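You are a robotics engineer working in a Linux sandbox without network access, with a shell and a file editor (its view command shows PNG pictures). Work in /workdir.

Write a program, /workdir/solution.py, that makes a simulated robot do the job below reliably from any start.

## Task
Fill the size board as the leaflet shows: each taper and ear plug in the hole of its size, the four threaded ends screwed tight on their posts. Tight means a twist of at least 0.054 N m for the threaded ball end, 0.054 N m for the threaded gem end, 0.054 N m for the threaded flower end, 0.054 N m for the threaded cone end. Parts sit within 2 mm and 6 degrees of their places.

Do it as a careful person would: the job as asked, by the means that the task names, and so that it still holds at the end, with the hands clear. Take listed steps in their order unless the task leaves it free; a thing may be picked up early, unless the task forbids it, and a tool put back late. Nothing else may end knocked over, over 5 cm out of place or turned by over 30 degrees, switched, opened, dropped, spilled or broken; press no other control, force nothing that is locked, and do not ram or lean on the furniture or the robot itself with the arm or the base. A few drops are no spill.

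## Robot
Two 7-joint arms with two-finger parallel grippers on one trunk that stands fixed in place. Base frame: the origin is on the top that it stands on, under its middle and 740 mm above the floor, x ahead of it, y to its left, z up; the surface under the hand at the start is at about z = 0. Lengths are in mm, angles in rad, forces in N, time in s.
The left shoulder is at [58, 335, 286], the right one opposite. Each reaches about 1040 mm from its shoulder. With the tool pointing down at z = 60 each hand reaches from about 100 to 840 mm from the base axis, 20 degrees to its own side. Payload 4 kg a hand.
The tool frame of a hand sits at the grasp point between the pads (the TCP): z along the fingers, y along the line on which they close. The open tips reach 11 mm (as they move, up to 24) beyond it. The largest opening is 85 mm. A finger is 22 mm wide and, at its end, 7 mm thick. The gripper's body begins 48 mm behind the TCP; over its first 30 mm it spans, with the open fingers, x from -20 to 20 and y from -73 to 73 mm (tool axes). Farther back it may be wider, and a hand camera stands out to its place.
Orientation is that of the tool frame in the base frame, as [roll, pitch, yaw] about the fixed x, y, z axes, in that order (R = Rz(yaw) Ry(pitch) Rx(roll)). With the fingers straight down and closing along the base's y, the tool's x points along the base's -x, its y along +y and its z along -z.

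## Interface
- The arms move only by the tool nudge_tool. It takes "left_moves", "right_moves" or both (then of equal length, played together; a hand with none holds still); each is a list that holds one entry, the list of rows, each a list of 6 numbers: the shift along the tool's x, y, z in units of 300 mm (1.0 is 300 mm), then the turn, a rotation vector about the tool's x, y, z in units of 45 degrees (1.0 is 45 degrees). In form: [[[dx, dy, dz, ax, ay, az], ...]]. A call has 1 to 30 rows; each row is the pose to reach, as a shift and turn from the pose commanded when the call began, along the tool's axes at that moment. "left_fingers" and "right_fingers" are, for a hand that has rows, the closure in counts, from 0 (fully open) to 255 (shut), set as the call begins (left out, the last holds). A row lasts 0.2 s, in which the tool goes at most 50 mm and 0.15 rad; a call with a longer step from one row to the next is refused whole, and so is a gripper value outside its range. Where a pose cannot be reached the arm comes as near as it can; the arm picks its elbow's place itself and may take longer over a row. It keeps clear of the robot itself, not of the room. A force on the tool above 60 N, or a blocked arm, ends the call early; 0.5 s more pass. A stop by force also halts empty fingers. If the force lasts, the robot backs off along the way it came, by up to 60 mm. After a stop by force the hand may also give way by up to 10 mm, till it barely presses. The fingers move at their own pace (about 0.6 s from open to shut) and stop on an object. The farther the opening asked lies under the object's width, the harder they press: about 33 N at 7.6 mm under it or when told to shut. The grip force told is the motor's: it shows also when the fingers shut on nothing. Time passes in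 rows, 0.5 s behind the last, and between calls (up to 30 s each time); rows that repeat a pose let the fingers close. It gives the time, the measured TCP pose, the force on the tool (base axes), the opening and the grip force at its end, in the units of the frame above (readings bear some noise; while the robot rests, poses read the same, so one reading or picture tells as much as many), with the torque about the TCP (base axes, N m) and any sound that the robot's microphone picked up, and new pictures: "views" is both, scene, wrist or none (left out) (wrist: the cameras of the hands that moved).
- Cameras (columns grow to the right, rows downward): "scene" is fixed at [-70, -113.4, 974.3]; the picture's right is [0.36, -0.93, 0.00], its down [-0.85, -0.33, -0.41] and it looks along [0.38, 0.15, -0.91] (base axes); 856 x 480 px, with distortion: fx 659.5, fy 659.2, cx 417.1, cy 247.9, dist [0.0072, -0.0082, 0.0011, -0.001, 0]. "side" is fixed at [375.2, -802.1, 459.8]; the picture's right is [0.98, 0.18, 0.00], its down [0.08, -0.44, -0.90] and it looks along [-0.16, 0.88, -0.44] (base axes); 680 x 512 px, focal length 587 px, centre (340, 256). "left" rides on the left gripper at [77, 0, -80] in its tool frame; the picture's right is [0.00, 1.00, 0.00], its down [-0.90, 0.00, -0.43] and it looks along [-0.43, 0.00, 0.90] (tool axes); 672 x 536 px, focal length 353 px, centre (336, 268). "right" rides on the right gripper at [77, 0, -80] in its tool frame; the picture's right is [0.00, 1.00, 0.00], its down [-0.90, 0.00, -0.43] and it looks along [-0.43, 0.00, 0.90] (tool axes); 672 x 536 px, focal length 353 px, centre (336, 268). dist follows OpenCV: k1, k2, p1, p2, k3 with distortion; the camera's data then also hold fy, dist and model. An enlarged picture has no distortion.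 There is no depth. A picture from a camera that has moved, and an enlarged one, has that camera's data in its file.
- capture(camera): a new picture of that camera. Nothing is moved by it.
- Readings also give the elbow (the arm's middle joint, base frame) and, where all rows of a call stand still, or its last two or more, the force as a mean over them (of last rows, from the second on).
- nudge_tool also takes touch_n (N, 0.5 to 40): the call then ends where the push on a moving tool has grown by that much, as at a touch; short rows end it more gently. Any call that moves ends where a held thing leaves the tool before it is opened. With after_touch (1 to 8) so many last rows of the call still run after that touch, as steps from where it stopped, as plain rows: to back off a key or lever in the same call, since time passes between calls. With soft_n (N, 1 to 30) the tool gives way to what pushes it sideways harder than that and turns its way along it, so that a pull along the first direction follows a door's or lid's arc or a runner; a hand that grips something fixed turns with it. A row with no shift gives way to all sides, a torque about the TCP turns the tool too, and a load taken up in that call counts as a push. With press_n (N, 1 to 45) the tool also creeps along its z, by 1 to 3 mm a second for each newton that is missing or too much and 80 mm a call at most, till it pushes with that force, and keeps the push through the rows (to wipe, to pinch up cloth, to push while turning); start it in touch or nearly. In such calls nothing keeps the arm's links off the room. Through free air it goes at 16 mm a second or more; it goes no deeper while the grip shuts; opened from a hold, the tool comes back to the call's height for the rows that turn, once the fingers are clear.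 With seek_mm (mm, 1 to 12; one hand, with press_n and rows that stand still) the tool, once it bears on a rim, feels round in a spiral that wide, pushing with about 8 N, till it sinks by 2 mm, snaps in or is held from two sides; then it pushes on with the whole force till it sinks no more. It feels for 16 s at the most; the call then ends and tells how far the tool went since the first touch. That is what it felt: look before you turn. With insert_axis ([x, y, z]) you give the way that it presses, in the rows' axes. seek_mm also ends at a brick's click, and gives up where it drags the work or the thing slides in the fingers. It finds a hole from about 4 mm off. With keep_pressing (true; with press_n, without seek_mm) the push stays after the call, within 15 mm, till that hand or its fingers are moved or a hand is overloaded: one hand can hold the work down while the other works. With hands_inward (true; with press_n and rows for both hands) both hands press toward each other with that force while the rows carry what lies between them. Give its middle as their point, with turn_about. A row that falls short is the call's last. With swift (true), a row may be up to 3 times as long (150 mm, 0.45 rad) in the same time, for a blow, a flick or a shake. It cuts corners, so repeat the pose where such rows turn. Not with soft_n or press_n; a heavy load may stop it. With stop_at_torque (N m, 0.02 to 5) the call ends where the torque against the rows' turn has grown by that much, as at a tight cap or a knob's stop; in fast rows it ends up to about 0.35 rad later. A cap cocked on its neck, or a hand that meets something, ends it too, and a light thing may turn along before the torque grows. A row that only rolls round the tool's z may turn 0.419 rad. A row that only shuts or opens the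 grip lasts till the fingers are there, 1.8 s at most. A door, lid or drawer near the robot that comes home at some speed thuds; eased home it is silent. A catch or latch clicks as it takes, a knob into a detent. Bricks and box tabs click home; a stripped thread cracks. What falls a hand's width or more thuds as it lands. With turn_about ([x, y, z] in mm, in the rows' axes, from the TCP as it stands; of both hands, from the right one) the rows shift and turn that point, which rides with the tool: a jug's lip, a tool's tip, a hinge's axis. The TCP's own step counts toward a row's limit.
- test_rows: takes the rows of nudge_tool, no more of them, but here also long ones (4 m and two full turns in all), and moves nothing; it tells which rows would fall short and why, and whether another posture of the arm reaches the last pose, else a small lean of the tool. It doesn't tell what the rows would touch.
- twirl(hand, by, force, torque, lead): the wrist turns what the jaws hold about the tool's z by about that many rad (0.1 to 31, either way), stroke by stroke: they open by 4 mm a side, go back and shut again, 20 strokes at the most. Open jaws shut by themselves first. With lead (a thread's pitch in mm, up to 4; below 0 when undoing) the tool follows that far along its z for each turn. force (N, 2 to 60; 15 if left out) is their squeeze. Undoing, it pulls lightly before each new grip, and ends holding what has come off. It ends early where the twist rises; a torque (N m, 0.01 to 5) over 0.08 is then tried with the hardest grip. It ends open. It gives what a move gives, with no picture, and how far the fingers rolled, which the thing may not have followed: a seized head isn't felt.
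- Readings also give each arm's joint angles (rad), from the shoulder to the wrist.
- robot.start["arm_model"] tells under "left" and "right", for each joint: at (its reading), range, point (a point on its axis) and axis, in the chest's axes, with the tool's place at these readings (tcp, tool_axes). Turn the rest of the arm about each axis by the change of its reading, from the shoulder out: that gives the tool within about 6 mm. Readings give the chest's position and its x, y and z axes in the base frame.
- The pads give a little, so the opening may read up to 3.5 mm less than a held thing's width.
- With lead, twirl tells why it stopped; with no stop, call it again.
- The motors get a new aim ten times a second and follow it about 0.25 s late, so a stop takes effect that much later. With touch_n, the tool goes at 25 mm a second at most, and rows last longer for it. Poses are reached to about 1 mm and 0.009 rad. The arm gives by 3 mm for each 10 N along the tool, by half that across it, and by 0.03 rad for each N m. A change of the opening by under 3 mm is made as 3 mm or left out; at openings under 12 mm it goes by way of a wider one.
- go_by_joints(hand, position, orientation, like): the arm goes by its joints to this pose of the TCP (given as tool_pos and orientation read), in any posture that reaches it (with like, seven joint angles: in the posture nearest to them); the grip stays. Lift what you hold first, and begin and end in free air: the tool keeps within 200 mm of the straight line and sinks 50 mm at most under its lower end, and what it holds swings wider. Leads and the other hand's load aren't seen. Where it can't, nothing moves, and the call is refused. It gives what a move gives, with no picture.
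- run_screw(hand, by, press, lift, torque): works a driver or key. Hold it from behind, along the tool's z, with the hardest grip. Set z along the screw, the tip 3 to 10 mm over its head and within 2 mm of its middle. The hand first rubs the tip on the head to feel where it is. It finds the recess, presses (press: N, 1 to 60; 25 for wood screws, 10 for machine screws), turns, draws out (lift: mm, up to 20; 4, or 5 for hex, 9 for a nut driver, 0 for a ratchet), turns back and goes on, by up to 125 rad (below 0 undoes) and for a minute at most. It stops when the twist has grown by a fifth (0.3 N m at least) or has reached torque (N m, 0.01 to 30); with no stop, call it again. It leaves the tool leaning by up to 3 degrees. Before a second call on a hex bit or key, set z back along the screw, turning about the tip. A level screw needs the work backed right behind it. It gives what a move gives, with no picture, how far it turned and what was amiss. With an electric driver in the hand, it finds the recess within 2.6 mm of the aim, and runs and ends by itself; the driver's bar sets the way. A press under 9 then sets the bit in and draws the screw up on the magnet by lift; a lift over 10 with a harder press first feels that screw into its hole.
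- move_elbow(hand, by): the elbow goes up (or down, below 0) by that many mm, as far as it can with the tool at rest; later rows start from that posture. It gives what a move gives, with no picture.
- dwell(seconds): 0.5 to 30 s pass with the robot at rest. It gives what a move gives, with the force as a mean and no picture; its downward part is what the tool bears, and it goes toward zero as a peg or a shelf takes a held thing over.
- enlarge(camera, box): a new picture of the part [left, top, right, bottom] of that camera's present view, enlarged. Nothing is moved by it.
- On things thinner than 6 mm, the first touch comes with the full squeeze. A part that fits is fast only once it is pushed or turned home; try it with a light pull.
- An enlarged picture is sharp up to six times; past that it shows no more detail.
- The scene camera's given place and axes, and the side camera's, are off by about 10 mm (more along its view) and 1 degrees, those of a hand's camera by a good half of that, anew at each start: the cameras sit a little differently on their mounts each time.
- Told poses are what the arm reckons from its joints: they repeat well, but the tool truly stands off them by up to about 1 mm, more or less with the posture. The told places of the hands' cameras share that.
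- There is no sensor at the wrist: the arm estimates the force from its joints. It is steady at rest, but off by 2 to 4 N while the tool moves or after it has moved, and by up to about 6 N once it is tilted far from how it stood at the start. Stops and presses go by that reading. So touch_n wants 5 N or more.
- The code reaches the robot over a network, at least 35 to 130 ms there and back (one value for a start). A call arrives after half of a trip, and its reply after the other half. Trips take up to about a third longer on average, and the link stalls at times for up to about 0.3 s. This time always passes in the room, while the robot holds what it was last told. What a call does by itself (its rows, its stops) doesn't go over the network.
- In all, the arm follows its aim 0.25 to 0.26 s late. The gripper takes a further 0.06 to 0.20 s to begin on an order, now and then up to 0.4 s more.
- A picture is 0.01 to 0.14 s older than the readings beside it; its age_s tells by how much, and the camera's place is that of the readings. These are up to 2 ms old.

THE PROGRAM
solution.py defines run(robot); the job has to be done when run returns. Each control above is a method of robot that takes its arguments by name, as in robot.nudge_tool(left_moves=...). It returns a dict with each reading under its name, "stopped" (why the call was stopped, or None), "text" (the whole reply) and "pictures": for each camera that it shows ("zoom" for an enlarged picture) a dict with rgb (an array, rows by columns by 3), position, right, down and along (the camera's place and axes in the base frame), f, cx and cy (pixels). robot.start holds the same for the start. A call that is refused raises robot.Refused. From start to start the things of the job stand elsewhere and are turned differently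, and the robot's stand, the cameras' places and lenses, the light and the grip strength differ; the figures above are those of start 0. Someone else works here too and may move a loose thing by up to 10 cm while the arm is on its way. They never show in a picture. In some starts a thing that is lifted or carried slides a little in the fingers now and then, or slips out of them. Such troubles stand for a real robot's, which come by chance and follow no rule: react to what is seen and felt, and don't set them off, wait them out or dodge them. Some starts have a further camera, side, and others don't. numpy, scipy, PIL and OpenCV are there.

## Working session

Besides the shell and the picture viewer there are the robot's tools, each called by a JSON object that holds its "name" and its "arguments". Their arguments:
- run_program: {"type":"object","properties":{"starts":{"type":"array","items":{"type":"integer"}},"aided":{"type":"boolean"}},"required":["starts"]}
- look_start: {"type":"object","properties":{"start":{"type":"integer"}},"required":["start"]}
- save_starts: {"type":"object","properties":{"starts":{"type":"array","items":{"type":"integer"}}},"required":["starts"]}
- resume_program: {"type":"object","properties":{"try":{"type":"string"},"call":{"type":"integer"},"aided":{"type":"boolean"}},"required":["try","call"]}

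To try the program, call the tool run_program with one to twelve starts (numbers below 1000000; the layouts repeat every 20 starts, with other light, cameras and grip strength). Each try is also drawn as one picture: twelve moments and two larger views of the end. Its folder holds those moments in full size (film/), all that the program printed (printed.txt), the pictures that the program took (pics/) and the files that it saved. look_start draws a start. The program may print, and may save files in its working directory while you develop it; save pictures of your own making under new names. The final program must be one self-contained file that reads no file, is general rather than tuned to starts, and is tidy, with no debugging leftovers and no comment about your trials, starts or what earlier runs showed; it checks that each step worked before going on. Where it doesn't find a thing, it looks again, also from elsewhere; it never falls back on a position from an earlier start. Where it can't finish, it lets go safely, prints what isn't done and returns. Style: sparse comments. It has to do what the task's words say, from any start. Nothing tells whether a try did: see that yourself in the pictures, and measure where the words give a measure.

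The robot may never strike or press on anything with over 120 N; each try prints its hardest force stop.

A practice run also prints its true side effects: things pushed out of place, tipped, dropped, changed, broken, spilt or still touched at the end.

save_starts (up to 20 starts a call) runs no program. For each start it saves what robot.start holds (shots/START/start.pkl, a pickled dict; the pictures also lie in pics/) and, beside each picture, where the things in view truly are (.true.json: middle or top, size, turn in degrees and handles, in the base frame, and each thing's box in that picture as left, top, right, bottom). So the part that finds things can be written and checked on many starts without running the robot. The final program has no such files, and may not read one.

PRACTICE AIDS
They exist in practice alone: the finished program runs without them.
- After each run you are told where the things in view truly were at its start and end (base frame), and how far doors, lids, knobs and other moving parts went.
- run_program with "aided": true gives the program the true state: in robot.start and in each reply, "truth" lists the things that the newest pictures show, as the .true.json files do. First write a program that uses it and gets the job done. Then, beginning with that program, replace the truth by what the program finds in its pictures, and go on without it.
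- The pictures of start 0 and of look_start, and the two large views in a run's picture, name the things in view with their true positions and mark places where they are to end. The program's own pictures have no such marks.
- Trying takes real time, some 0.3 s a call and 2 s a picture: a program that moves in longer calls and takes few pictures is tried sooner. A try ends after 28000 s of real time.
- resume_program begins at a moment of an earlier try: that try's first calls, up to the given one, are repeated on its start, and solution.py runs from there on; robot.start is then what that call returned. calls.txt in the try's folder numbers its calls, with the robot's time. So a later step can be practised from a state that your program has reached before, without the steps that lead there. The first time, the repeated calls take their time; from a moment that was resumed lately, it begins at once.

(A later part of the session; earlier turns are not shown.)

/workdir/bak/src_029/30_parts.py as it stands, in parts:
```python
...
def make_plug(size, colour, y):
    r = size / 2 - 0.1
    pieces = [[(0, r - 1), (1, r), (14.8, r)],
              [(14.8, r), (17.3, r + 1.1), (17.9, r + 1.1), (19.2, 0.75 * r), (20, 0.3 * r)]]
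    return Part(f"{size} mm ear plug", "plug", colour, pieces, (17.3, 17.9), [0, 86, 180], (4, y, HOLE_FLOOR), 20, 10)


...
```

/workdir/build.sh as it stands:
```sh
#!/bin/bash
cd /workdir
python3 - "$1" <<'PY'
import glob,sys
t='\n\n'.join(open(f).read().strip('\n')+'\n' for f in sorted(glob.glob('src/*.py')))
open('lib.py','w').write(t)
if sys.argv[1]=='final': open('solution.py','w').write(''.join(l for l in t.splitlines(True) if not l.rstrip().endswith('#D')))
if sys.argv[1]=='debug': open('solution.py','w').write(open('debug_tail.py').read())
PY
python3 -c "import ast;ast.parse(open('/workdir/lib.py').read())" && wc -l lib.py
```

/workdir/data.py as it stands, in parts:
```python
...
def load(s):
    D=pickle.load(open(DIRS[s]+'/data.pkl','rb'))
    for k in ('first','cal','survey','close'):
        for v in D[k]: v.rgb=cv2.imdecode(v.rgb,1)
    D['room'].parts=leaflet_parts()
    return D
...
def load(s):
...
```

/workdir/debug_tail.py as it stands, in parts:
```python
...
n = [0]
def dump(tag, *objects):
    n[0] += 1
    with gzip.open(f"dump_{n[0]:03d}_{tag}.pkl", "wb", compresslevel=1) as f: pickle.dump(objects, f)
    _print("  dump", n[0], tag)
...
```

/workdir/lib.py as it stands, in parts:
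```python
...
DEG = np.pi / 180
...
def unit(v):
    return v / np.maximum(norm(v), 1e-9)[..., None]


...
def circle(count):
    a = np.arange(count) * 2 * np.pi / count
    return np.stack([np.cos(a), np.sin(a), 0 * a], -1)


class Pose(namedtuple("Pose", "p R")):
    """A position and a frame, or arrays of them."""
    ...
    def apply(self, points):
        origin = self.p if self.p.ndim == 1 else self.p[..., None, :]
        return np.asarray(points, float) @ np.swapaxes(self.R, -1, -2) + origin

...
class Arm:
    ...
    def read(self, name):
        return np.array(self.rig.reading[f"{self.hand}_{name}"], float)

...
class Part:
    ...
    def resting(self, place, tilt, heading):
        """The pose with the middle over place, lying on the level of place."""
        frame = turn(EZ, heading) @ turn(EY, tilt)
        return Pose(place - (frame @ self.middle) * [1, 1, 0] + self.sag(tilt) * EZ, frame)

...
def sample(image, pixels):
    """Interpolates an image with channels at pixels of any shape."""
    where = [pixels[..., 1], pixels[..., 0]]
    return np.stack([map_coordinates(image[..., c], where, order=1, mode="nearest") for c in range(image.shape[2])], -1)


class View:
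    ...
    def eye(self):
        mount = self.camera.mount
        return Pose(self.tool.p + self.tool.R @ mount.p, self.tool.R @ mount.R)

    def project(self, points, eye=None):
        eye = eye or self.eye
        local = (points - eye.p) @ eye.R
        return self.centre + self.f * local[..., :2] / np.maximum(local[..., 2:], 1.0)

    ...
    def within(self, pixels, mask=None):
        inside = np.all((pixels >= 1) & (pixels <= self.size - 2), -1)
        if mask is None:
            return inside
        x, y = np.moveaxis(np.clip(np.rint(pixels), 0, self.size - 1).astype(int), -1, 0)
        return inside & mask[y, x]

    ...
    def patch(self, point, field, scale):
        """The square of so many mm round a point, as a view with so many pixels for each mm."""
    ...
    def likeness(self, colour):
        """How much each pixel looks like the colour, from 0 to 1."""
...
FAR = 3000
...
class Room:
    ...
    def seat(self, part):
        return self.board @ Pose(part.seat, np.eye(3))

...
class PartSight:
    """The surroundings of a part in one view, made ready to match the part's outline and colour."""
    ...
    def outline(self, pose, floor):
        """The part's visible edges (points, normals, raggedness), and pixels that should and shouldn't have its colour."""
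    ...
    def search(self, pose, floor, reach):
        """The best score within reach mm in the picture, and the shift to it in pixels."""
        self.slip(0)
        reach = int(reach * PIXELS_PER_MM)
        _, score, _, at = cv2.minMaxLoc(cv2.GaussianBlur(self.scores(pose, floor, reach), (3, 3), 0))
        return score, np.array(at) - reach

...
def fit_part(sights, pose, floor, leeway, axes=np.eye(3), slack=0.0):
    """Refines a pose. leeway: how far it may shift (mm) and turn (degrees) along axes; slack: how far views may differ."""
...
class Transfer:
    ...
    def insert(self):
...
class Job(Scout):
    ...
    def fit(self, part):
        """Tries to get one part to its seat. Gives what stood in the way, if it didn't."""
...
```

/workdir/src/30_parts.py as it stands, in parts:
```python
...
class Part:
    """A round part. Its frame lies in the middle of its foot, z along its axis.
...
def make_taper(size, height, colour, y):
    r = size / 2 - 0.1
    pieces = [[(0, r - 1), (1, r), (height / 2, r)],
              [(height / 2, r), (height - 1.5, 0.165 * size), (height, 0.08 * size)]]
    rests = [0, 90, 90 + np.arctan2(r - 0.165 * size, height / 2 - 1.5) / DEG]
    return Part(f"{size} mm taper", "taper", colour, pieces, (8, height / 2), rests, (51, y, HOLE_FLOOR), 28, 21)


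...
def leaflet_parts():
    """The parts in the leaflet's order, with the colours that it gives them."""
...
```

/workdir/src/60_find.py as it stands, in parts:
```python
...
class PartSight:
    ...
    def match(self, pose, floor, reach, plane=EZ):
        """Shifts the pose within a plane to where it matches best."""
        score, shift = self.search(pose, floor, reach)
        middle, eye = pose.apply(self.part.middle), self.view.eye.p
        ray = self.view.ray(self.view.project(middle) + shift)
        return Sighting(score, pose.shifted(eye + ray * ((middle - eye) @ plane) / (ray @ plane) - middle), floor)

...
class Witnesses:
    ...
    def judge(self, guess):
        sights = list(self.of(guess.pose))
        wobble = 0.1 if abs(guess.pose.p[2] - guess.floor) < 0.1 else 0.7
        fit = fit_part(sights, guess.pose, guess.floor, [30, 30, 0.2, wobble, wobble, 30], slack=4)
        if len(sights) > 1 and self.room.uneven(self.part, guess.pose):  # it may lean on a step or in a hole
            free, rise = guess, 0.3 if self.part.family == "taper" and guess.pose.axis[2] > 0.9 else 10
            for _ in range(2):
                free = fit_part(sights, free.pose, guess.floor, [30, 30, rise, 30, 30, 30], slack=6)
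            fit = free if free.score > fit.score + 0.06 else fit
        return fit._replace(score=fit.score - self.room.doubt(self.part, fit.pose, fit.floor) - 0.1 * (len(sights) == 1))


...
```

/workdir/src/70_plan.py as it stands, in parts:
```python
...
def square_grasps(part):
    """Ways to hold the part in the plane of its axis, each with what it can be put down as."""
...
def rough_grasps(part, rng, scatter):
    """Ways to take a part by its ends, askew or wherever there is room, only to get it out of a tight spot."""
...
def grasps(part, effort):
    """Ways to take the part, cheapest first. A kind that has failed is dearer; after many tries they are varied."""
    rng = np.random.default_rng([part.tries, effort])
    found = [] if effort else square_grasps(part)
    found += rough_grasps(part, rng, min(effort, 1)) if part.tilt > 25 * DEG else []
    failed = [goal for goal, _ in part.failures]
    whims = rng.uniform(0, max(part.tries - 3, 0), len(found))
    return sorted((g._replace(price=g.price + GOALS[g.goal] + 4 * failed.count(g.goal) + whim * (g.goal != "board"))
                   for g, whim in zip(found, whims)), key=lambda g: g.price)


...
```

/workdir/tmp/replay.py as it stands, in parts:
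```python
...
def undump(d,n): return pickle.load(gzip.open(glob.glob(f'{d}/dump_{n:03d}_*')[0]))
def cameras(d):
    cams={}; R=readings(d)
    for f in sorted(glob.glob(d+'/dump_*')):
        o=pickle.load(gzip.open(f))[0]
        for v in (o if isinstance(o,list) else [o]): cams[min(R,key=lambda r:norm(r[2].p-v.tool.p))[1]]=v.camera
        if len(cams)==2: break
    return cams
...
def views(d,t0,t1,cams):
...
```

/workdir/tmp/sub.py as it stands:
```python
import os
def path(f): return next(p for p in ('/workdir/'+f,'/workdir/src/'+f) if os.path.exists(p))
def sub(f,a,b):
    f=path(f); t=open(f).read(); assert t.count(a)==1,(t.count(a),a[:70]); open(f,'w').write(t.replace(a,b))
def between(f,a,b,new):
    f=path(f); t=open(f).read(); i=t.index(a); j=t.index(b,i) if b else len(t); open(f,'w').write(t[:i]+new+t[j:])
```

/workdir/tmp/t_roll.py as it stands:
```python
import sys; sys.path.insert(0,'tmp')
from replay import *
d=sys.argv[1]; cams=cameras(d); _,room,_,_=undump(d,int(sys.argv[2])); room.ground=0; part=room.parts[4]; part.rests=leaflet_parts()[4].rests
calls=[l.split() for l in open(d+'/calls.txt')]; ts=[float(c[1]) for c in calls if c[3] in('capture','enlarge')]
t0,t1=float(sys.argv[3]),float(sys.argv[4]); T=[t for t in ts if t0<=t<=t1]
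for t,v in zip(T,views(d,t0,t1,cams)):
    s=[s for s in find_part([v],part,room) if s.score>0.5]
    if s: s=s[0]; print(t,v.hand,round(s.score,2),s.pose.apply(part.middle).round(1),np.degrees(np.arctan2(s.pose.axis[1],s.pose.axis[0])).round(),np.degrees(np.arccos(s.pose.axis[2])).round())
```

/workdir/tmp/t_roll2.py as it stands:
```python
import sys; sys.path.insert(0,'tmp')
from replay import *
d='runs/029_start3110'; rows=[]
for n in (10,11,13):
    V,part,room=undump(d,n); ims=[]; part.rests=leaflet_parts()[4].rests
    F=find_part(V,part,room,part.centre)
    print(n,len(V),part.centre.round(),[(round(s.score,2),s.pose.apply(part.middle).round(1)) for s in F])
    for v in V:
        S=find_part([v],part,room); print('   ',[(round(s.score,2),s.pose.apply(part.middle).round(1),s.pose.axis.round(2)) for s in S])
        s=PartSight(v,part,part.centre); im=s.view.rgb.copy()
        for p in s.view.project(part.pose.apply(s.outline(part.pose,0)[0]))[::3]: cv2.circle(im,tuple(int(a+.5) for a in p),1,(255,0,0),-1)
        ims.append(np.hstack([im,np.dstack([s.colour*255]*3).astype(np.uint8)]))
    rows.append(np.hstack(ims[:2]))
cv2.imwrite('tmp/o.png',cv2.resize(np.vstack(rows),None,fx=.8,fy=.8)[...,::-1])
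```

{"name": "resume_program", "arguments": {"try": "029_start3110", "call": 384, "aided": true}}

```text
start 3110: the program ran to its end; ended at 934 s after 8 calls; force stops 0; side effects: none; picture: runs/031_start3110/film.png
truly, at the start (base frame, mm): stretching taper middle [350.0, 340.0, 37.0], turned -127.0 degrees; stone ear plug middle [419.0, -86.0, 10.0], turned -106.0 degrees; stretching taper middle [402.0, 329.0, 38.0], turned -127.0 degrees; stone ear plug middle [276.0, -323.0, 10.0], turned 2.0 degrees; stretching taper middle [323.0, 304.0, 40.0], turned -127.0 degrees; stone ear plug middle [91.0, -150.0, 10.0], turned 57.0 degrees; stretching taper middle [348.0, 257.0, 41.0], turned -127.0 degrees; stone ear plug middle [141.0, -38.0, 10.0], turned 119.0 degrees; stretching taper middle [199.0, 171.0, 39.0], turned -106.0 degrees; stone ear plug middle [425.0, -137.0, 10.0], turned 175.0 degrees; threaded ball end middle [76.0, -66.0, 7.0], turned 103.0 degrees; threaded gem end middle [431.0, 11.0, 8.0], turned -42.0 degrees; threaded flower end middle [398.0, -213.0, 7.0], turned -136.0 degrees; threaded cone end middle [188.0, -110.0, 5.0], turned 62.0 degrees; pompom keyring middle [649.0, -260.0, 309.0], turned -94.0 degrees; pompom keyring middle [649.0, -350.0, 309.0], turned -89.0 degrees
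truly, at the end (base frame, mm): stretching taper middle [356.0, 154.0, 47.0], turned 132.0 degrees; stone ear plug middle [419.0, -86.0, 10.0], turned -106.0 degrees; stretching taper middle [356.0, 112.0, 48.0], turned -146.0 degrees; stone ear plug middle [276.0, -323.0, 10.0], turned 2.0 degrees; stretching taper middle [356.0, 70.0, 50.0], turned -151.0 degrees; stone ear plug middle [91.0, -150.0, 10.0], turned 57.0 degrees; stretching taper middle [356.0, 28.0, 51.0], turned 176.0 degrees; stone ear plug middle [141.0, -38.0, 10.0], turned 119.0 degrees; stretching taper middle [147.0, 157.0, 10.0], turned 70.0 degrees; stone ear plug middle [425.0, -137.0, 10.0], turned 175.0 degrees; threaded ball end middle [76.0, -66.0, 7.0], turned 103.0 degrees; threaded gem end middle [431.0, 11.0, 8.0], turned -42.0 degrees; threaded flower end middle [398.0, -213.0, 7.0], turned -136.0 degrees; threaded cone end middle [188.0, -110.0, 5.0], turned 62.0 degrees; size board middle [305.0, 70.0, 14.0], turned -90.0 degrees; taper rack middle [356.0, 307.0, 8.0], turned -127.0 degrees
[{'name': 'taper rack', 'centre': [356.0, 307.0, 8.0], 'size': [140.0, 94.0, 16.0], 'yaw': -127.0, 'tilt': 0, 'foot_top_z': [0.0, 16.0]}]
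[{'name': 'taper rack', 'centre': [356.0, 307.0, 8.0], 'size': [140.0, 94.0, 16.0], 'yaw': -127.0, 'tilt': 0, 'foot_top_z': [0.0, 16.0]}]
[{'name': 'taper rack', 'centre': [356.0, 307.0, 8.0], 'size': [140.0, 94.0, 16.0], 'yaw': -127.0, 'tilt': 0, 'foot_top_z': [0.0, 16.0]}]
[{'name': 'taper rack', 'centre': [356.0, 307.0, 8.0], 'size': [140.0, 94.0, 16.0], 'yaw': -127.0, 'tilt': 0, 'foot_top_z': [0.0, 16.0]}]
```

```bash
cd /workdir; ls runs/031_start3110/ runs/031_start3110/pics | head -20; cat > tmp/t_roll4.py <<'E'
import sys; sys.path.insert(0,'tmp')
from replay import *
d='runs/029_start3110'; cams=cameras(d); _,room,_,_=undump(d,9); room.ground=0; part=room.parts[4]
V=views(d,893,921,cams); ims=[]
print([(v.hand,v.eye.p.round()) for v in V])
for tilt in (90,100):
  row=[]
  for v in V[:3]:
    pose=part.resting(np.array([147.,157,0]),tilt*DEG,160*DEG)
    s=PartSight(v,part,pose.apply(part.middle)); im=s.view.rgb.copy(); print(tilt,s.search(pose,0,6))
    for p in s.view.project(pose.apply(s.outline(pose,0)[0]))[::3]: cv2.circle(im,tuple(int(a+.5) for a in p),1,(255,0,0),-1)
    row.append(im[40:-40])
  ims.append(np.hstack(row))
cv2.imwrite('tmp/o.png',np.vstack(ims)[...,::-1])
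E
python3 tmp/t_roll4.py
```

```text
runs/031_start3110/:
calls.txt
film
film.png
pics
printed.txt
solution.py

runs/031_start3110/pics:
428_zoom.json
428_zoom.png
430_scene.json
430_scene.png
432_scene.json
432_scene.png
434_scene.json
434_scene.png
436_scene.json
436_scene.png
[('left', array([317., 168., 208.])), ('left', array([177.,  27., 209.]))]
90 (0.8213646411895752, array([ 1, -3]))
90 (0.7641304731369019, array([-10,  -4]))
100 (0.712655782699585, array([  4, -10]))
100 (0.5512415170669556, array([ 6, -3]))
```

View /workdir/tmp/o.png

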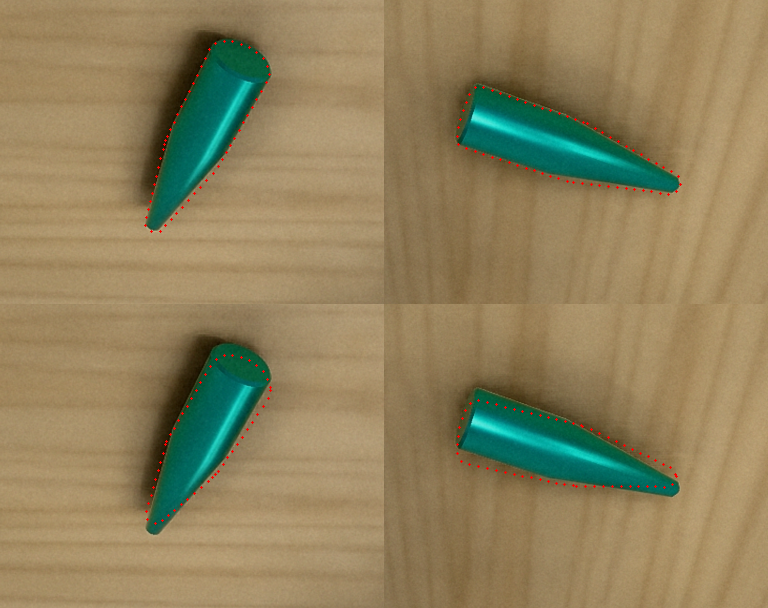

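```bash
cd /workdir; cp bak/src_029/60_find.py src/60_find.py; cp bak/src_029/30_parts.py src/30_parts.py; sed -i 's/(17.3, 17.9), \[0, 86, 180\]/(17.3, 17.9), [0, 86, 152, 180]/' src/30_parts.py; ./build.sh debug; cat > tmp/t_shape.py <<'E'
import sys; sys.path.insert(0,'tmp')
from replay import *
import collections
out=collections.defaultdict(list)
for d in sorted(glob.glob('runs/02[469]_*')+glob.glob('runs/030_*')):
    if not os.path.exists(d+'/trace.txt'): continue
    L=open(d+'/trace.txt').read().split('\n'); cams=None
    for i,l in enumerate(L):
        m=re.match(r'PART (\d+) mm taper (\d+)',l); n=m and re.match(r'  seen \d ([\d.]+) \[(.*)\] (89|90|91) 0.0',L[i+1])
        if not n or len(out[m[1]])>=5 or 'plan' not in L[i+2]: continue
        if cams is None:
            cams=cameras(d); bd=glob.glob(d+'/dump_*_board.pkl')
        if len(cams)<2 or not bd: break
        room=pickle.load(gzip.open(bd[0]))[1]; part=leaflet_parts()[(int(m[1])-12)//2]; c=np.array(n[2].split(),float)
        t1=float(next(re.match(r'PART .* (\d+)',x)[1] for x in L[i+1:] if x.startswith('PART')))
        for v in views(d,float(m[2])+1,t1,cams)[:3]:
            if not v.within(v.project(c),v.shown): continue
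            poses=[part.resting(c*[1,1,0],90*DEG,h*DEG) for h in range(0,360,4)]
            s=PartSight(v,part,c); b=max((s.match(p,0,8) for p in poses),key=lambda x:x.score)
            if b.score>.6 and abs(unit(v.eye.p-c)@b.pose.axis)<.45: out[m[1]].append((v,b.pose))
pickle.dump(dict(out),open('tmp/lying.pkl','wb')); print({k:len(v) for k,v in out.items()})
E
python3 tmp/t_shape.py; cat > tmp/t_shape2.py <<'E'
import sys; sys.path.insert(0,'tmp')
from replay import *
out=pickle.load(open('tmp/lying.pkl','rb'))
for k in sorted(out):
    part=leaflet_parts()[(int(k)-12)//2]
    for v,pose in out[k]:
        # silhouette half-width along the axis, from the colour mask
        c=pose.apply(part.middle); P=v.patch(c,110,6); like=P.likeness(part.colour)
        side=unit(np.cross(pose.axis,v.eye.p-c)); hs=np.arange(-6,90,.25); ts=np.arange(-14,14,.1)
        pts=pose.p+hs[:,None,None]*pose.axis+ts[:,None]*side
        g=sample(like[...,None],P.project(pts))[...,0]>.5
        w=np.array([(np.ptp(ts[r])/2 if r.any() else 0) for r in g]); H=hs[w>0].max(); 
        r0=np.median(w[(hs>8)&(hs<22)]); sel=(hs>H-28)&(hs<H-5); a,b=np.polyfit(hs[sel]-H,w[sel],1)
        print(k,'view',round(unit(v.eye.p-c)@pose.axis,2),'len',round(H-hs[w>r0*.3].min(),1),'r',round(r0,2),'slope',round(-a,3),'r tip',round(b-1.5*a,2),'cone len',round((b-r0)/a,1),'| model',part.height,part.radius,round((part.radius-.165*int(k))/(part.height/2-1.5),3),round(.165*int(k),2),part.height/2)
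E
python3 tmp/t_shape2.py
```

```text
2028 lib.pyTraceback (most recent call last):
  File "/workdir/tmp/t_shape.py", line 6, in <module>
    if not os.path.exists(d+'/trace.txt'): continue
           ^^
NameError: name 'os' is not defined. Did you forget to import 'os'?
Traceback (most recent call last):
  File "/workdir/tmp/t_shape2.py", line 3, in <module>
    out=pickle.load(open('tmp/lying.pkl','rb'))
                    ~~~~^^^^^^^^^^^^^^^^^^^^^^
FileNotFoundError: [Errno 2] No such file or directory: 'tmp/lying.pkl'
```

```bash
cd /workdir; sed -i 's/^import collections/import collections,os/' tmp/t_shape.py; python3 tmp/t_shape.py && python3 tmp/t_shape2.py
```

```text
{'18': 5, '12': 5, '20': 6, '14': 0}
12 view 0.22 len 66.8 r 5.95 slope 0.133 r tip 1.77 cone len 33.0 | model 65.0 5.9 0.126 1.98 32.5
12 view 0.01 len 65.8 r 6.15 slope 0.139 r tip 1.85 cone len 32.5 | model 65.0 5.9 0.126 1.98 32.5
12 view -0.02 len 65.8 r 6.3 slope 0.146 r tip 1.85 cone len 31.9 | model 65.0 5.9 0.126 1.98 32.5
12 view -0.07 len 65.2 r 6.1 slope 0.134 r tip 1.93 cone len 32.7 | model 65.0 5.9 0.126 1.98 32.5
12 view 0.41 len 68.2 r 6.15 slope 0.131 r tip 1.95 cone len 33.5 | model 65.0 5.9 0.126 1.98 32.5
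18 view 0.18 len 77.2 r 8.35 slope 0.145 r tip 2.38 cone len 42.6 | model 74.8 8.9 0.165 2.97 37.4
18 view -0.2 len 74.2 r 8.4 slope 0.148 r tip 2.21 cone len 43.3 | model 74.8 8.9 0.165 2.97 37.4
18 view 0.4 len 79.5 r 8.2 slope 0.141 r tip 2.58 cone len 41.3 | model 74.8 8.9 0.165 2.97 37.4
18 view 0.23 len 77.2 r 8.3 slope 0.144 r tip 2.36 cone len 42.7 | model 74.8 8.9 0.165 2.97 37.4
18 view 0.21 len 77.0 r 8.4 slope 0.148 r tip 2.37 cone len 42.3 | model 74.8 8.9 0.165 2.97 37.4
20 view 0.23 len 81.0 r 9.15 slope 0.162 r tip 2.44 cone len 42.8 | model 78.0 9.9 0.176 3.3 39.0
20 view 0.17 len 80.0 r 9.25 slope 0.15 r tip 2.61 cone len 45.7 | model 78.0 9.9 0.176 3.3 39.0
20 view -0.27 len 77.2 r 9.25 slope 0.159 r tip 2.22 cone len 45.8 | model 78.0 9.9 0.176 3.3 39.0
20 view 0.31 len 81.8 r 9.25 slope 0.149 r tip 2.73 cone len 45.1 | model 78.0 9.9 0.176 3.3 39.0
20 view -0.29 len 77.2 r 9.25 slope 0.157 r tip 2.22 cone len 46.2 | model 78.0 9.9 0.176 3.3 39.0
20 view 0.31 len 81.8 r 9.2 slope 0.15 r tip 2.71 cone len 44.8 | model 78.0 9.9 0.176 3.3 39.0
```

```bash
cd /workdir; python3 - <<'E'
import sys; sys.path.insert(0,'tmp')
from sub import *
sub('src/30_parts.py','''    r = size / 2 - 0.1
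    pieces = [[(0, r - 1), (1, r), (height / 2, r)],
              [(height / 2, r), (height - 1.5, 0.165 * size), (height, 0.08 * size)]]
    return Part(f"{size} mm taper", "taper", colour, pieces, (8, height / 2), [0, 90]''','''    r, shoulder = size / 2 - 0.1, 32.4
    pieces = [[(0, r - 1), (1, r), (shoulder, r)],
              [(shoulder, r), (height - 1.5, 0.155 * size), (height, 0.08 * size)]]
    return Part(f"{size} mm taper", "taper", colour, pieces, (8, shoulder), [0, 90]''')
E
./build.sh debug; sed -i 's/part.rests=leaflet_parts()\[4\].rests/part.__dict__.update({k:x for k,x in leaflet_parts()[4].__dict__.items() if k not in ("pose","floor")})/' tmp/t_roll2.py tmp/t_roll.py;  python3 tmp/t_roll2.py;  python3 tmp/t_roll.py runs/029_start3110 9 824 1200; cat > tmp/t_shape3.py <<'E'
import sys; sys.path.insert(0,'tmp')
from replay import *
import collections
R=collections.defaultdict(list)
for f in sorted(glob.glob('runs/029_*/dump_*_seat.pkl')):
    v,part,board=pickle.load(gzip.open(f))
    if part.family!='taper' or len(R[part.name])>7: continue
    new=[p for p in leaflet_parts() if p.name==part.name][0]; seat=board@Pose(part.seat,np.eye(3))
    R[part.name].append([PartSight(v,p,seat.apply(p.middle)).search(seat,28,1.5)[0] for p in (part,new)])
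for k,r in R.items(): print(k,np.median(r,0))
E
python3 tmp/t_shape3.py
```

```text
2028 lib.py
10 3 [ 57. 155.  10.] [(np.float64(0.84), array([ 60.6, 156. ,   8.2]))]
    [(np.float64(0.4), array([ 59.3, 158.7,   9.8]), array([-1.  , -0.08,  0.01]))]
    [(np.float64(0.69), array([ 60.6, 153.9,   9.8]), array([-1.  , -0.03,  0.  ]))]
    [(np.float64(0.55), array([ 61.4, 158. ,   9.8]), array([-1.  , -0.08,  0.01]))]
11 2 [ 59. 155.  10.] [(np.float64(0.84), array([ 60.4, 155.3,   8.5]))]
    [(np.float64(0.33), array([ 59.3, 158.9,   9.8]), array([-1.  , -0.08,  0.01]))]
    [(np.float64(0.69), array([ 60.9, 153.7,   9.8]), array([-1.  , -0.03,  0.  ]))]
13 3 [ 60. 155.  10.] [(np.float64(0.82), array([ 60.6, 156.2,   8. ]))]
    [(np.float64(0.29), array([ 58.9, 158.9,   9.8]), array([-1.  , -0.08,  0.02]))]
    [(np.float64(0.67), array([ 60.8, 154. ,   9.8]), array([-1.  , -0.03,  0.  ]))]
    [(np.float64(0.52), array([ 61.2, 158.4,   9.8]), array([-1.  , -0.08,  0.01]))]
839.5 left 0.79 [158.2 171.6   9.9] 164.0 90.0
850.6 left 0.52 [161.6 174.2   9.8] 164.0 90.0
879.7 right 0.71 [161.3 171.2   9.7] 163.0 89.0
910.6 left 0.79 [146.9 156.9   9.9] 160.0 90.0
954.1 right 0.73 [149.7 156.3   9.9] 160.0 90.0
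995.5 left 0.54 [150.9 159.9   9.8] 160.0 90.0
1079.0 left 0.78 [ 93.7 154.6   9.9] 180.0 91.0
1098.8 right 0.8 [ 95.2 154.9   9.5] -180.0 88.0
1108.0 right 0.53 [ 64.2 153.4  10. ] 179.0 90.0
1134.1 left 0.51 [ 61.7 157.7   9.8] -175.0 90.0
1184.7 left 0.66 [ 60.4 154.    9.8] -176.0 90.0
1191.8 left 0.78 [ 60.7 153.7   9.9] -176.0 90.0
12 mm taper [0.86 0.87]
14 mm taper [0.61 0.62]
16 mm taper [0.87 0.9 ]
18 mm taper [0.82 0.89]
20 mm taper [0.78 0.9 ]
```

```bash
cd /workdir; sed -i 's/\[30, 30, 0.2, wobble, wobble, 30\]/[30, 30, 0.05, wobble, wobble, 30]/' src/60_find.py; ./build.sh debug; python3 tmp/t_roll2.py; cat tmp/t_survey.py | head -40; cat tmp/scores.py | head -20
```

```text
2028 lib.py
10 3 [ 57. 155.  10.] [(np.float64(0.77), array([ 60.3, 156.2,   9.9]))]
    [(np.float64(0.37), array([ 59.3, 158.7,   9.9]), array([-1.  , -0.08,  0.01]))]
    [(np.float64(0.69), array([ 60.6, 153.9,   9.9]), array([-1.  , -0.03,  0.  ]))]
    [(np.float64(0.53), array([ 61.4, 158.1,   9.9]), array([-1.  , -0.08,  0.01]))]
11 2 [ 59. 155.  10.] [(np.float64(0.85), array([ 60.2, 154.9,   9.9]))]
    [(np.float64(0.31), array([ 59.3, 158.9,   9.9]), array([-1.  , -0.08,  0.01]))]
    [(np.float64(0.69), array([ 60.9, 153.8,   9.9]), array([-1.  , -0.03,  0.  ]))]
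13 3 [ 60. 155.  10.] [(np.float64(0.79), array([ 60.3, 156. ,   9.9]))]
    [(np.float64(0.26), array([ 58.9, 159. ,   9.9]), array([-1.  , -0.08,  0.02]))]
    [(np.float64(0.68), array([ 60.8, 154. ,   9.9]), array([-1.  , -0.03,  0.  ]))]
    [(np.float64(0.51), array([ 61.2, 158.5,   9.9]), array([-1.  , -0.08,  0.01]))]
import sys; sys.path.insert(0,'/workdir/tmp')
from replay import *
def truth(s):
    T={}
    for f in glob.glob(f'/workdir/shots/{s%20}/pics/*.true.json'):
        J=json.load(open(f))
        for t in (J if isinstance(J,list) else J['things']):
            if any(k in t['name'] for k in ('stretch','plug','threaded')): T[name_of(t)]=np.array(t.get('middle',t.get('centre')))
    return T
def setup(d):
    t1=float([l for l in open(d+'/trace.txt') if l.startswith('PART')][0].split()[-1])
    C=cameras(d); assert len(C)==2
    R=readings(d); board=undump(d,[int(f.split('dump_')[1][:3]) for f in sorted(glob.glob(d+'/dump_*seat*'))][0])[2]
    V=views(d,0,t1,C)
    room=Room.__new__(Room); room.parts=leaflet_parts(); room.ground=0; room.board=board; room.rack=room.pad=None
    S=[v for v in V if 'zoom' in v.file]; room.map_walls(V[:2]+S); room.map_trays(S)
    return S,room
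if __name__=='__main__':
  t0=time.time()
  for d in sorted(sum([glob.glob(f'/workdir/runs/{a}') for a in sys.argv[1:]],[])):
    s=int(d.split('start')[1])
    try: S,room=setup(d)
    except AssertionError: print(s,'one camera'); continue
    T=truth(s); out=[]; low=1; rival=(0,'')
    fp=lib.find_part; got={}
    def spy(v,p,r): got[p.name]=fp(v,p,r); return got[p.name]
    lib.find_part=spy; take_stock(S,room.parts,room); lib.find_part=fp
    for p in room.parts:
        if p.name not in T: continue
        if p.pose is None: out.append((p.name,None))
        elif norm(p.centre-T[p.name])>4.5: out.append((p.name,(p.centre-T[p.name]).round().tolist()))
        good=max([g.score for g in got[p.name] if norm(g.pose.apply(p.middle)-T[p.name])<6],default=0)
        if good<0.55: out.append((p.name,round(float(good),2)))
        for g in got[p.name]:
            if g.score>0.36 and min(norm(g.pose.apply(p.middle)[:2]-c[:2]) for c in T.values())>25: out.append(('ghost',p.name,round(float(g.score),2),g.pose.p.round().tolist()))
    print(s,out,round(time.time()-t0),flush=True)
import sys,glob,re,numpy as np
S={}
for d in sorted(sum([glob.glob(f'/workdir/runs/{a}_start*') for a in sys.argv[1:]],[])):
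    for l in open(d+'/trace.txt'):
        w=l.split()
        if not w: continue
        if w[0]=='PART': name=' '.join(w[1:-1])
        if w[0]=='seen': S.setdefault(name,{}).setdefault('seen',[]).append(float(w[2]))
        if w[0]=='near': S[name].setdefault('near',[]).append(float(w[1]))
        if w[0]=='held': S[name].setdefault('held',[]).append(max(float(x) for x in re.findall(r'-?[\d.]+',l)[:2]))
for n,v in S.items(): print(n.ljust(20),*(f"{k} {np.sort(a)[:3].tolist()} med {np.median(a):.2f}".ljust(36) for k,a in v.items()))
```

```bash
cd /workdir; python3 - <<'E'
import sys; sys.path.insert(0,'tmp')
from sub import *
sub('src/60_find.py','wobble, wobble, 30], slack=4)','wobble, wobble, 30], slack=4 * (len(sights) > 1))')
E
./build.sh debug; python3 tmp/t_roll2.py | head -4; python3 tmp/scores.py 026 029; (python3 tmp/t_survey.py '029_*' > tmp/a.txt 2>&1 & python3 tmp/t_survey.py '026_*' > tmp/b.txt 2>&1; wait); cat tmp/a.txt tmp/b.txt | cut -c1-300
```

```text
2028 lib.py
10 3 [ 57. 155.  10.] [(np.float64(0.77), array([ 60.3, 156.2,   9.9]))]
    [(np.float64(0.77), array([ 60.7, 154.1,   9.9]), array([-1.  , -0.08,  0.01]))]
    [(np.float64(0.69), array([ 60.6, 154.2,   9.9]), array([-1.  , -0.03,  0.  ]))]
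    [(np.float64(0.82), array([ 61. , 154. ,   9.9]), array([-1.  , -0.08,  0.01]))]
12 mm taper          seen [0.75, 0.79, 0.87] med 0.93     near [0.72, 0.77, 0.85] med 0.89     held [0.63, 0.71, 0.71] med 0.75    
14 mm taper          seen [0.75, 0.76, 0.78] med 0.85     near [0.8, 0.81, 0.83] med 0.90      held [0.63, 0.63, 0.64] med 0.76    
16 mm taper          seen [0.87, 0.88, 0.89] med 0.90     near [0.84, 0.88, 0.88] med 0.91     held [0.65, 0.65, 0.67] med 0.73    
18 mm taper          seen [0.81, 0.81, 0.81] med 0.83     near [0.78, 0.78, 0.78] med 0.86     held [0.65, 0.65, 0.66] med 0.73    
20 mm taper          seen [0.48, 0.5, 0.58] med 0.80      near [0.52, 0.6, 0.61] med 0.69      held [0.48, 0.54, 0.59] med 0.69    
12 mm ear plug       seen [0.46, 0.47, 0.67] med 0.77     near [0.0, 0.44, 0.47] med 0.71      held [0.31, 0.33, 0.37] med 0.70    
14 mm ear plug       seen [0.74, 0.75, 0.78] med 0.86     near [0.0, 0.0, 0.0] med 0.85        held [0.33, 0.37, 0.42] med 0.67    
16 mm ear plug       seen [0.53, 0.61, 0.62] med 0.67     near [0.44, 0.54, 0.6] med 0.75      held [0.11, 0.43, 0.47] med 0.69    
18 mm ear plug       seen [0.74, 0.74, 0.74] med 0.81     near [0.0, 0.69, 0.7] med 0.80       held [0.55, 0.56, 0.57] med 0.70    
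20 mm ear plug       seen [0.67, 0.7, 0.72] med 0.74      near [0.67, 0.67, 0.68] med 0.81     held [0.63, 0.63, 0.64] med 0.74    
threaded ball end    seen [0.73, 0.75, 0.76] med 0.81     near [0.7, 0.73, 0.74] med 0.82      held [0.49, 0.5, 0.52] med 0.67     
threaded gem end     seen [0.63, 0.65, 0.65] med 0.80     near [0.43, 0.58, 0.73] med 0.87     held [0.39, 0.42, 0.43] med 0.77    
threaded flower end  seen [0.62, 0.77, 0.78] med 0.81     near [0.44, 0.66, 0.7] med 0.82      held [0.49, 0.58, 0.58] med 0.85    
threaded cone end    seen [0.58, 0.58, 0.6] med 0.76      near [0.6, 0.65, 0.67] med 0.84      held [0.39, 0.39, 0.4] med 0.64     
3002 [('16 mm ear plug', 0.53)] 26
3023 [('threaded cone end', [2.0, -4.0, 5.0]), ('threaded cone end', 0.0)] 52
3044 [] 77
3065 [] 104
3089 [] 135
3110 [] 165
3131 [] 199
3152 [] 227
1001 [('threaded ball end', 0.53)] 26
1160 [('16 mm ear plug', 0.55)] 55
2008 [] 83
2014 [] 114
2027 [] 142
2035 [] 167
2046 [] 195
2057 [] 226
```

```bash
cd /workdir; cat > tmp/t_held.py <<'E'
import sys; sys.path.insert(0,'tmp')
from replay import *
ims=[]
for f in sorted(glob.glob('runs/029_*/dump_*_held.pkl')+glob.glob('runs/026_*/dump_*_held.pkl')):
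    v,part,pose=pickle.load(gzip.open(f))
    if part.family=='taper': continue
    s=PartSight(v,part,pose.apply(part.middle),held=True); fit=fit_part([s],pose,-FAR,[2,.1,.1,.3,3,.3],v.tool.R)
    if fit.score>.47: continue
    P=v.patch(pose.apply(part.middle),44,5); im=P.rgb.copy()
    for p in P.project(fit.pose.apply(s.outline(fit.pose,-FAR)[0]))[::2]: cv2.circle(im,tuple(int(a+.5) for a in p),1,(255,0,255),-1)
    cv2.putText(im,f'{f[14:18]} {f[24:27]} {fit.score:.2f}',(3,14),0,.5,(255,255,0),1); ims.append(im)
ims=ims[:24]; ims+=[ims[0]*0]*(-len(ims)%6); print(len(ims))
cv2.imwrite('tmp/o.png',np.vstack([np.hstack(ims[i:i+6]) for i in range(0,len(ims),6)])[...,::-1])
E
python3 tmp/t_held.py
```

```text
24
```

View /workdir/tmp/o.png

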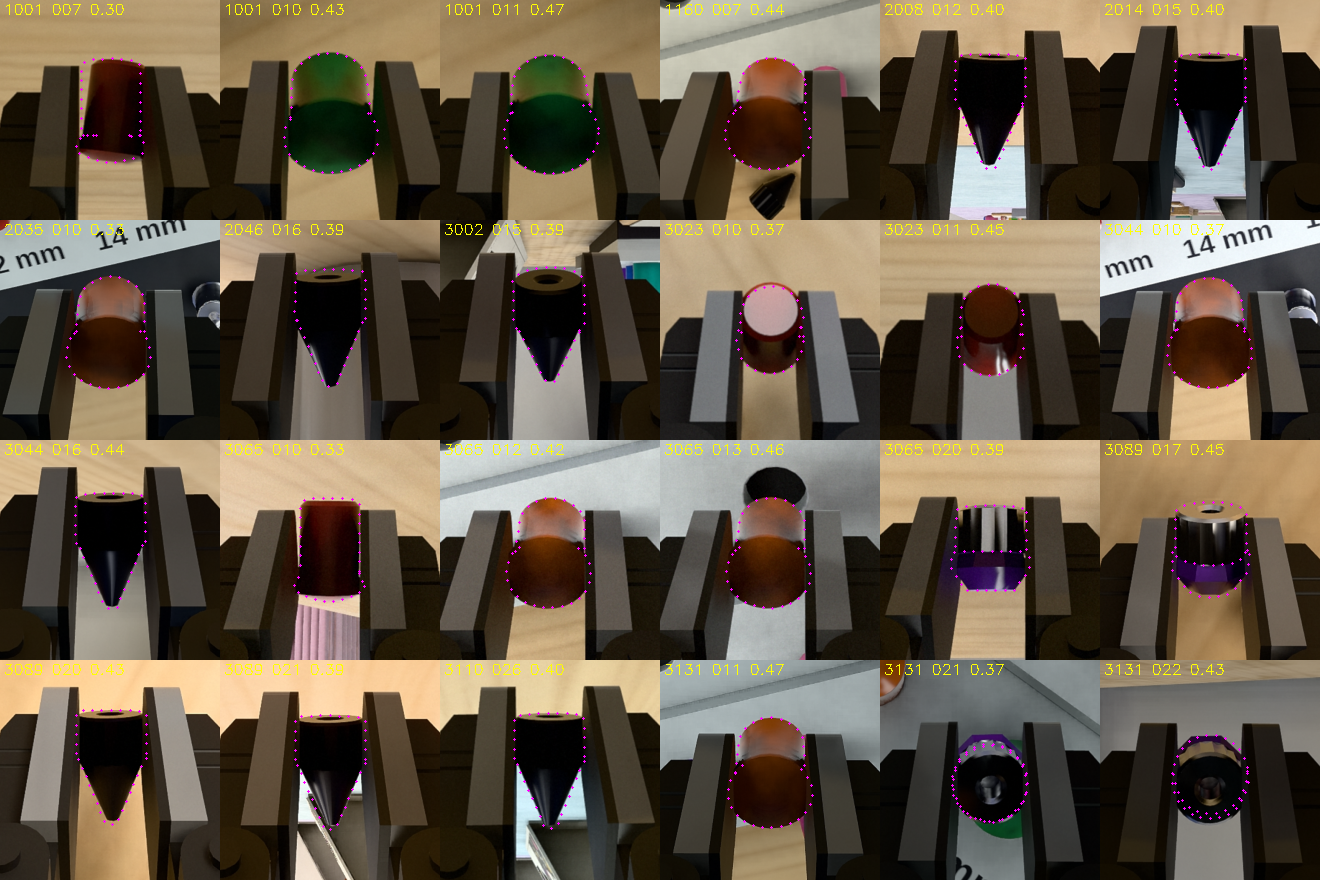

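```bash
cd /workdir; python3 - <<'E'
import sys; sys.path.insert(0,'tmp')
from sub import *
sub('src/70_plan.py','''    found = [] if effort else square_grasps(part)
    found += rough_grasps(part, rng, min(effort, 1)) if part.tilt > 25 * DEG else []
''','''    found = square_grasps(part) + (list(rough_grasps(part, rng, min(effort, 1))) if part.tilt > 25 * DEG else [])
''')
E
./build.sh debug; (timeout 500 python3 tmp/sim.py drop 200 260 > tmp/a.txt 2>&1 &  timeout 500 python3 tmp/t_hole.py 0 25 > tmp/b.txt 2>&1; wait); cat tmp/a.txt | cut -c1-170; tail -5 tmp/b.txt | cut -c1-170; echo 0.35 > DROP; cp -r src bak/src_031
```

```text
2027 lib.py
205 L 5 threaded flower end [511. 391.   7.] b [206. 321.] 0 0 l:board(2)[z280] True
223 L 3 threaded flower end [338. 159.  23.] b [ 34. 189.] 162 -80 l:aside(5) l:aside(4) l:aside(4) l:aside(4) l:aside(4) l:aside(5) l:aside(5) l:aside(5) False
227 L 4 14 mm ear plug [451. -79.  10.] b [146.   1.] 180 64 r:aside(6) r:lying(7)[z275] r:standing(6) r:board(2) True
234 L 4 threaded gem end [374.   4.  36.] b [69. 84.] 180 107 r:lying(15)[z281] r:standing(6) r:board(2) True
238 L 7 12 mm ear plug [  8. 245.  10.] b [-247.  175.] 152 -147 l:lying(9)[try12][z283] l:lying(6) l:standing(11) r:board(3) True
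242 L 8 14 mm taper [ 46. 172.   7.] b [-259.  101.] 90 45 r:lying(7)[try10] l:standing(7) l:board(1) True
258 L 5 20 mm taper [308.  82.  31.] b [ 3. 12.] 88 41 l:lying(6)[try02] l:standing(6) l:board(2) True
n 60 bad 1
21 L 3 14 mm ear plug in 18 mm 38 32 l:standing(10) r:board(4) True
22 L 8 18 mm taper in 20 mm 14 72 r:board(2) True
23 L 0 14 mm ear plug in 18 mm 148 41 r:aside(8) r:lying(7) r:standing(7) r:board(3) True
24 L 4 18 mm taper in 20 mm 14 146 l:board(3) True
25 0
```

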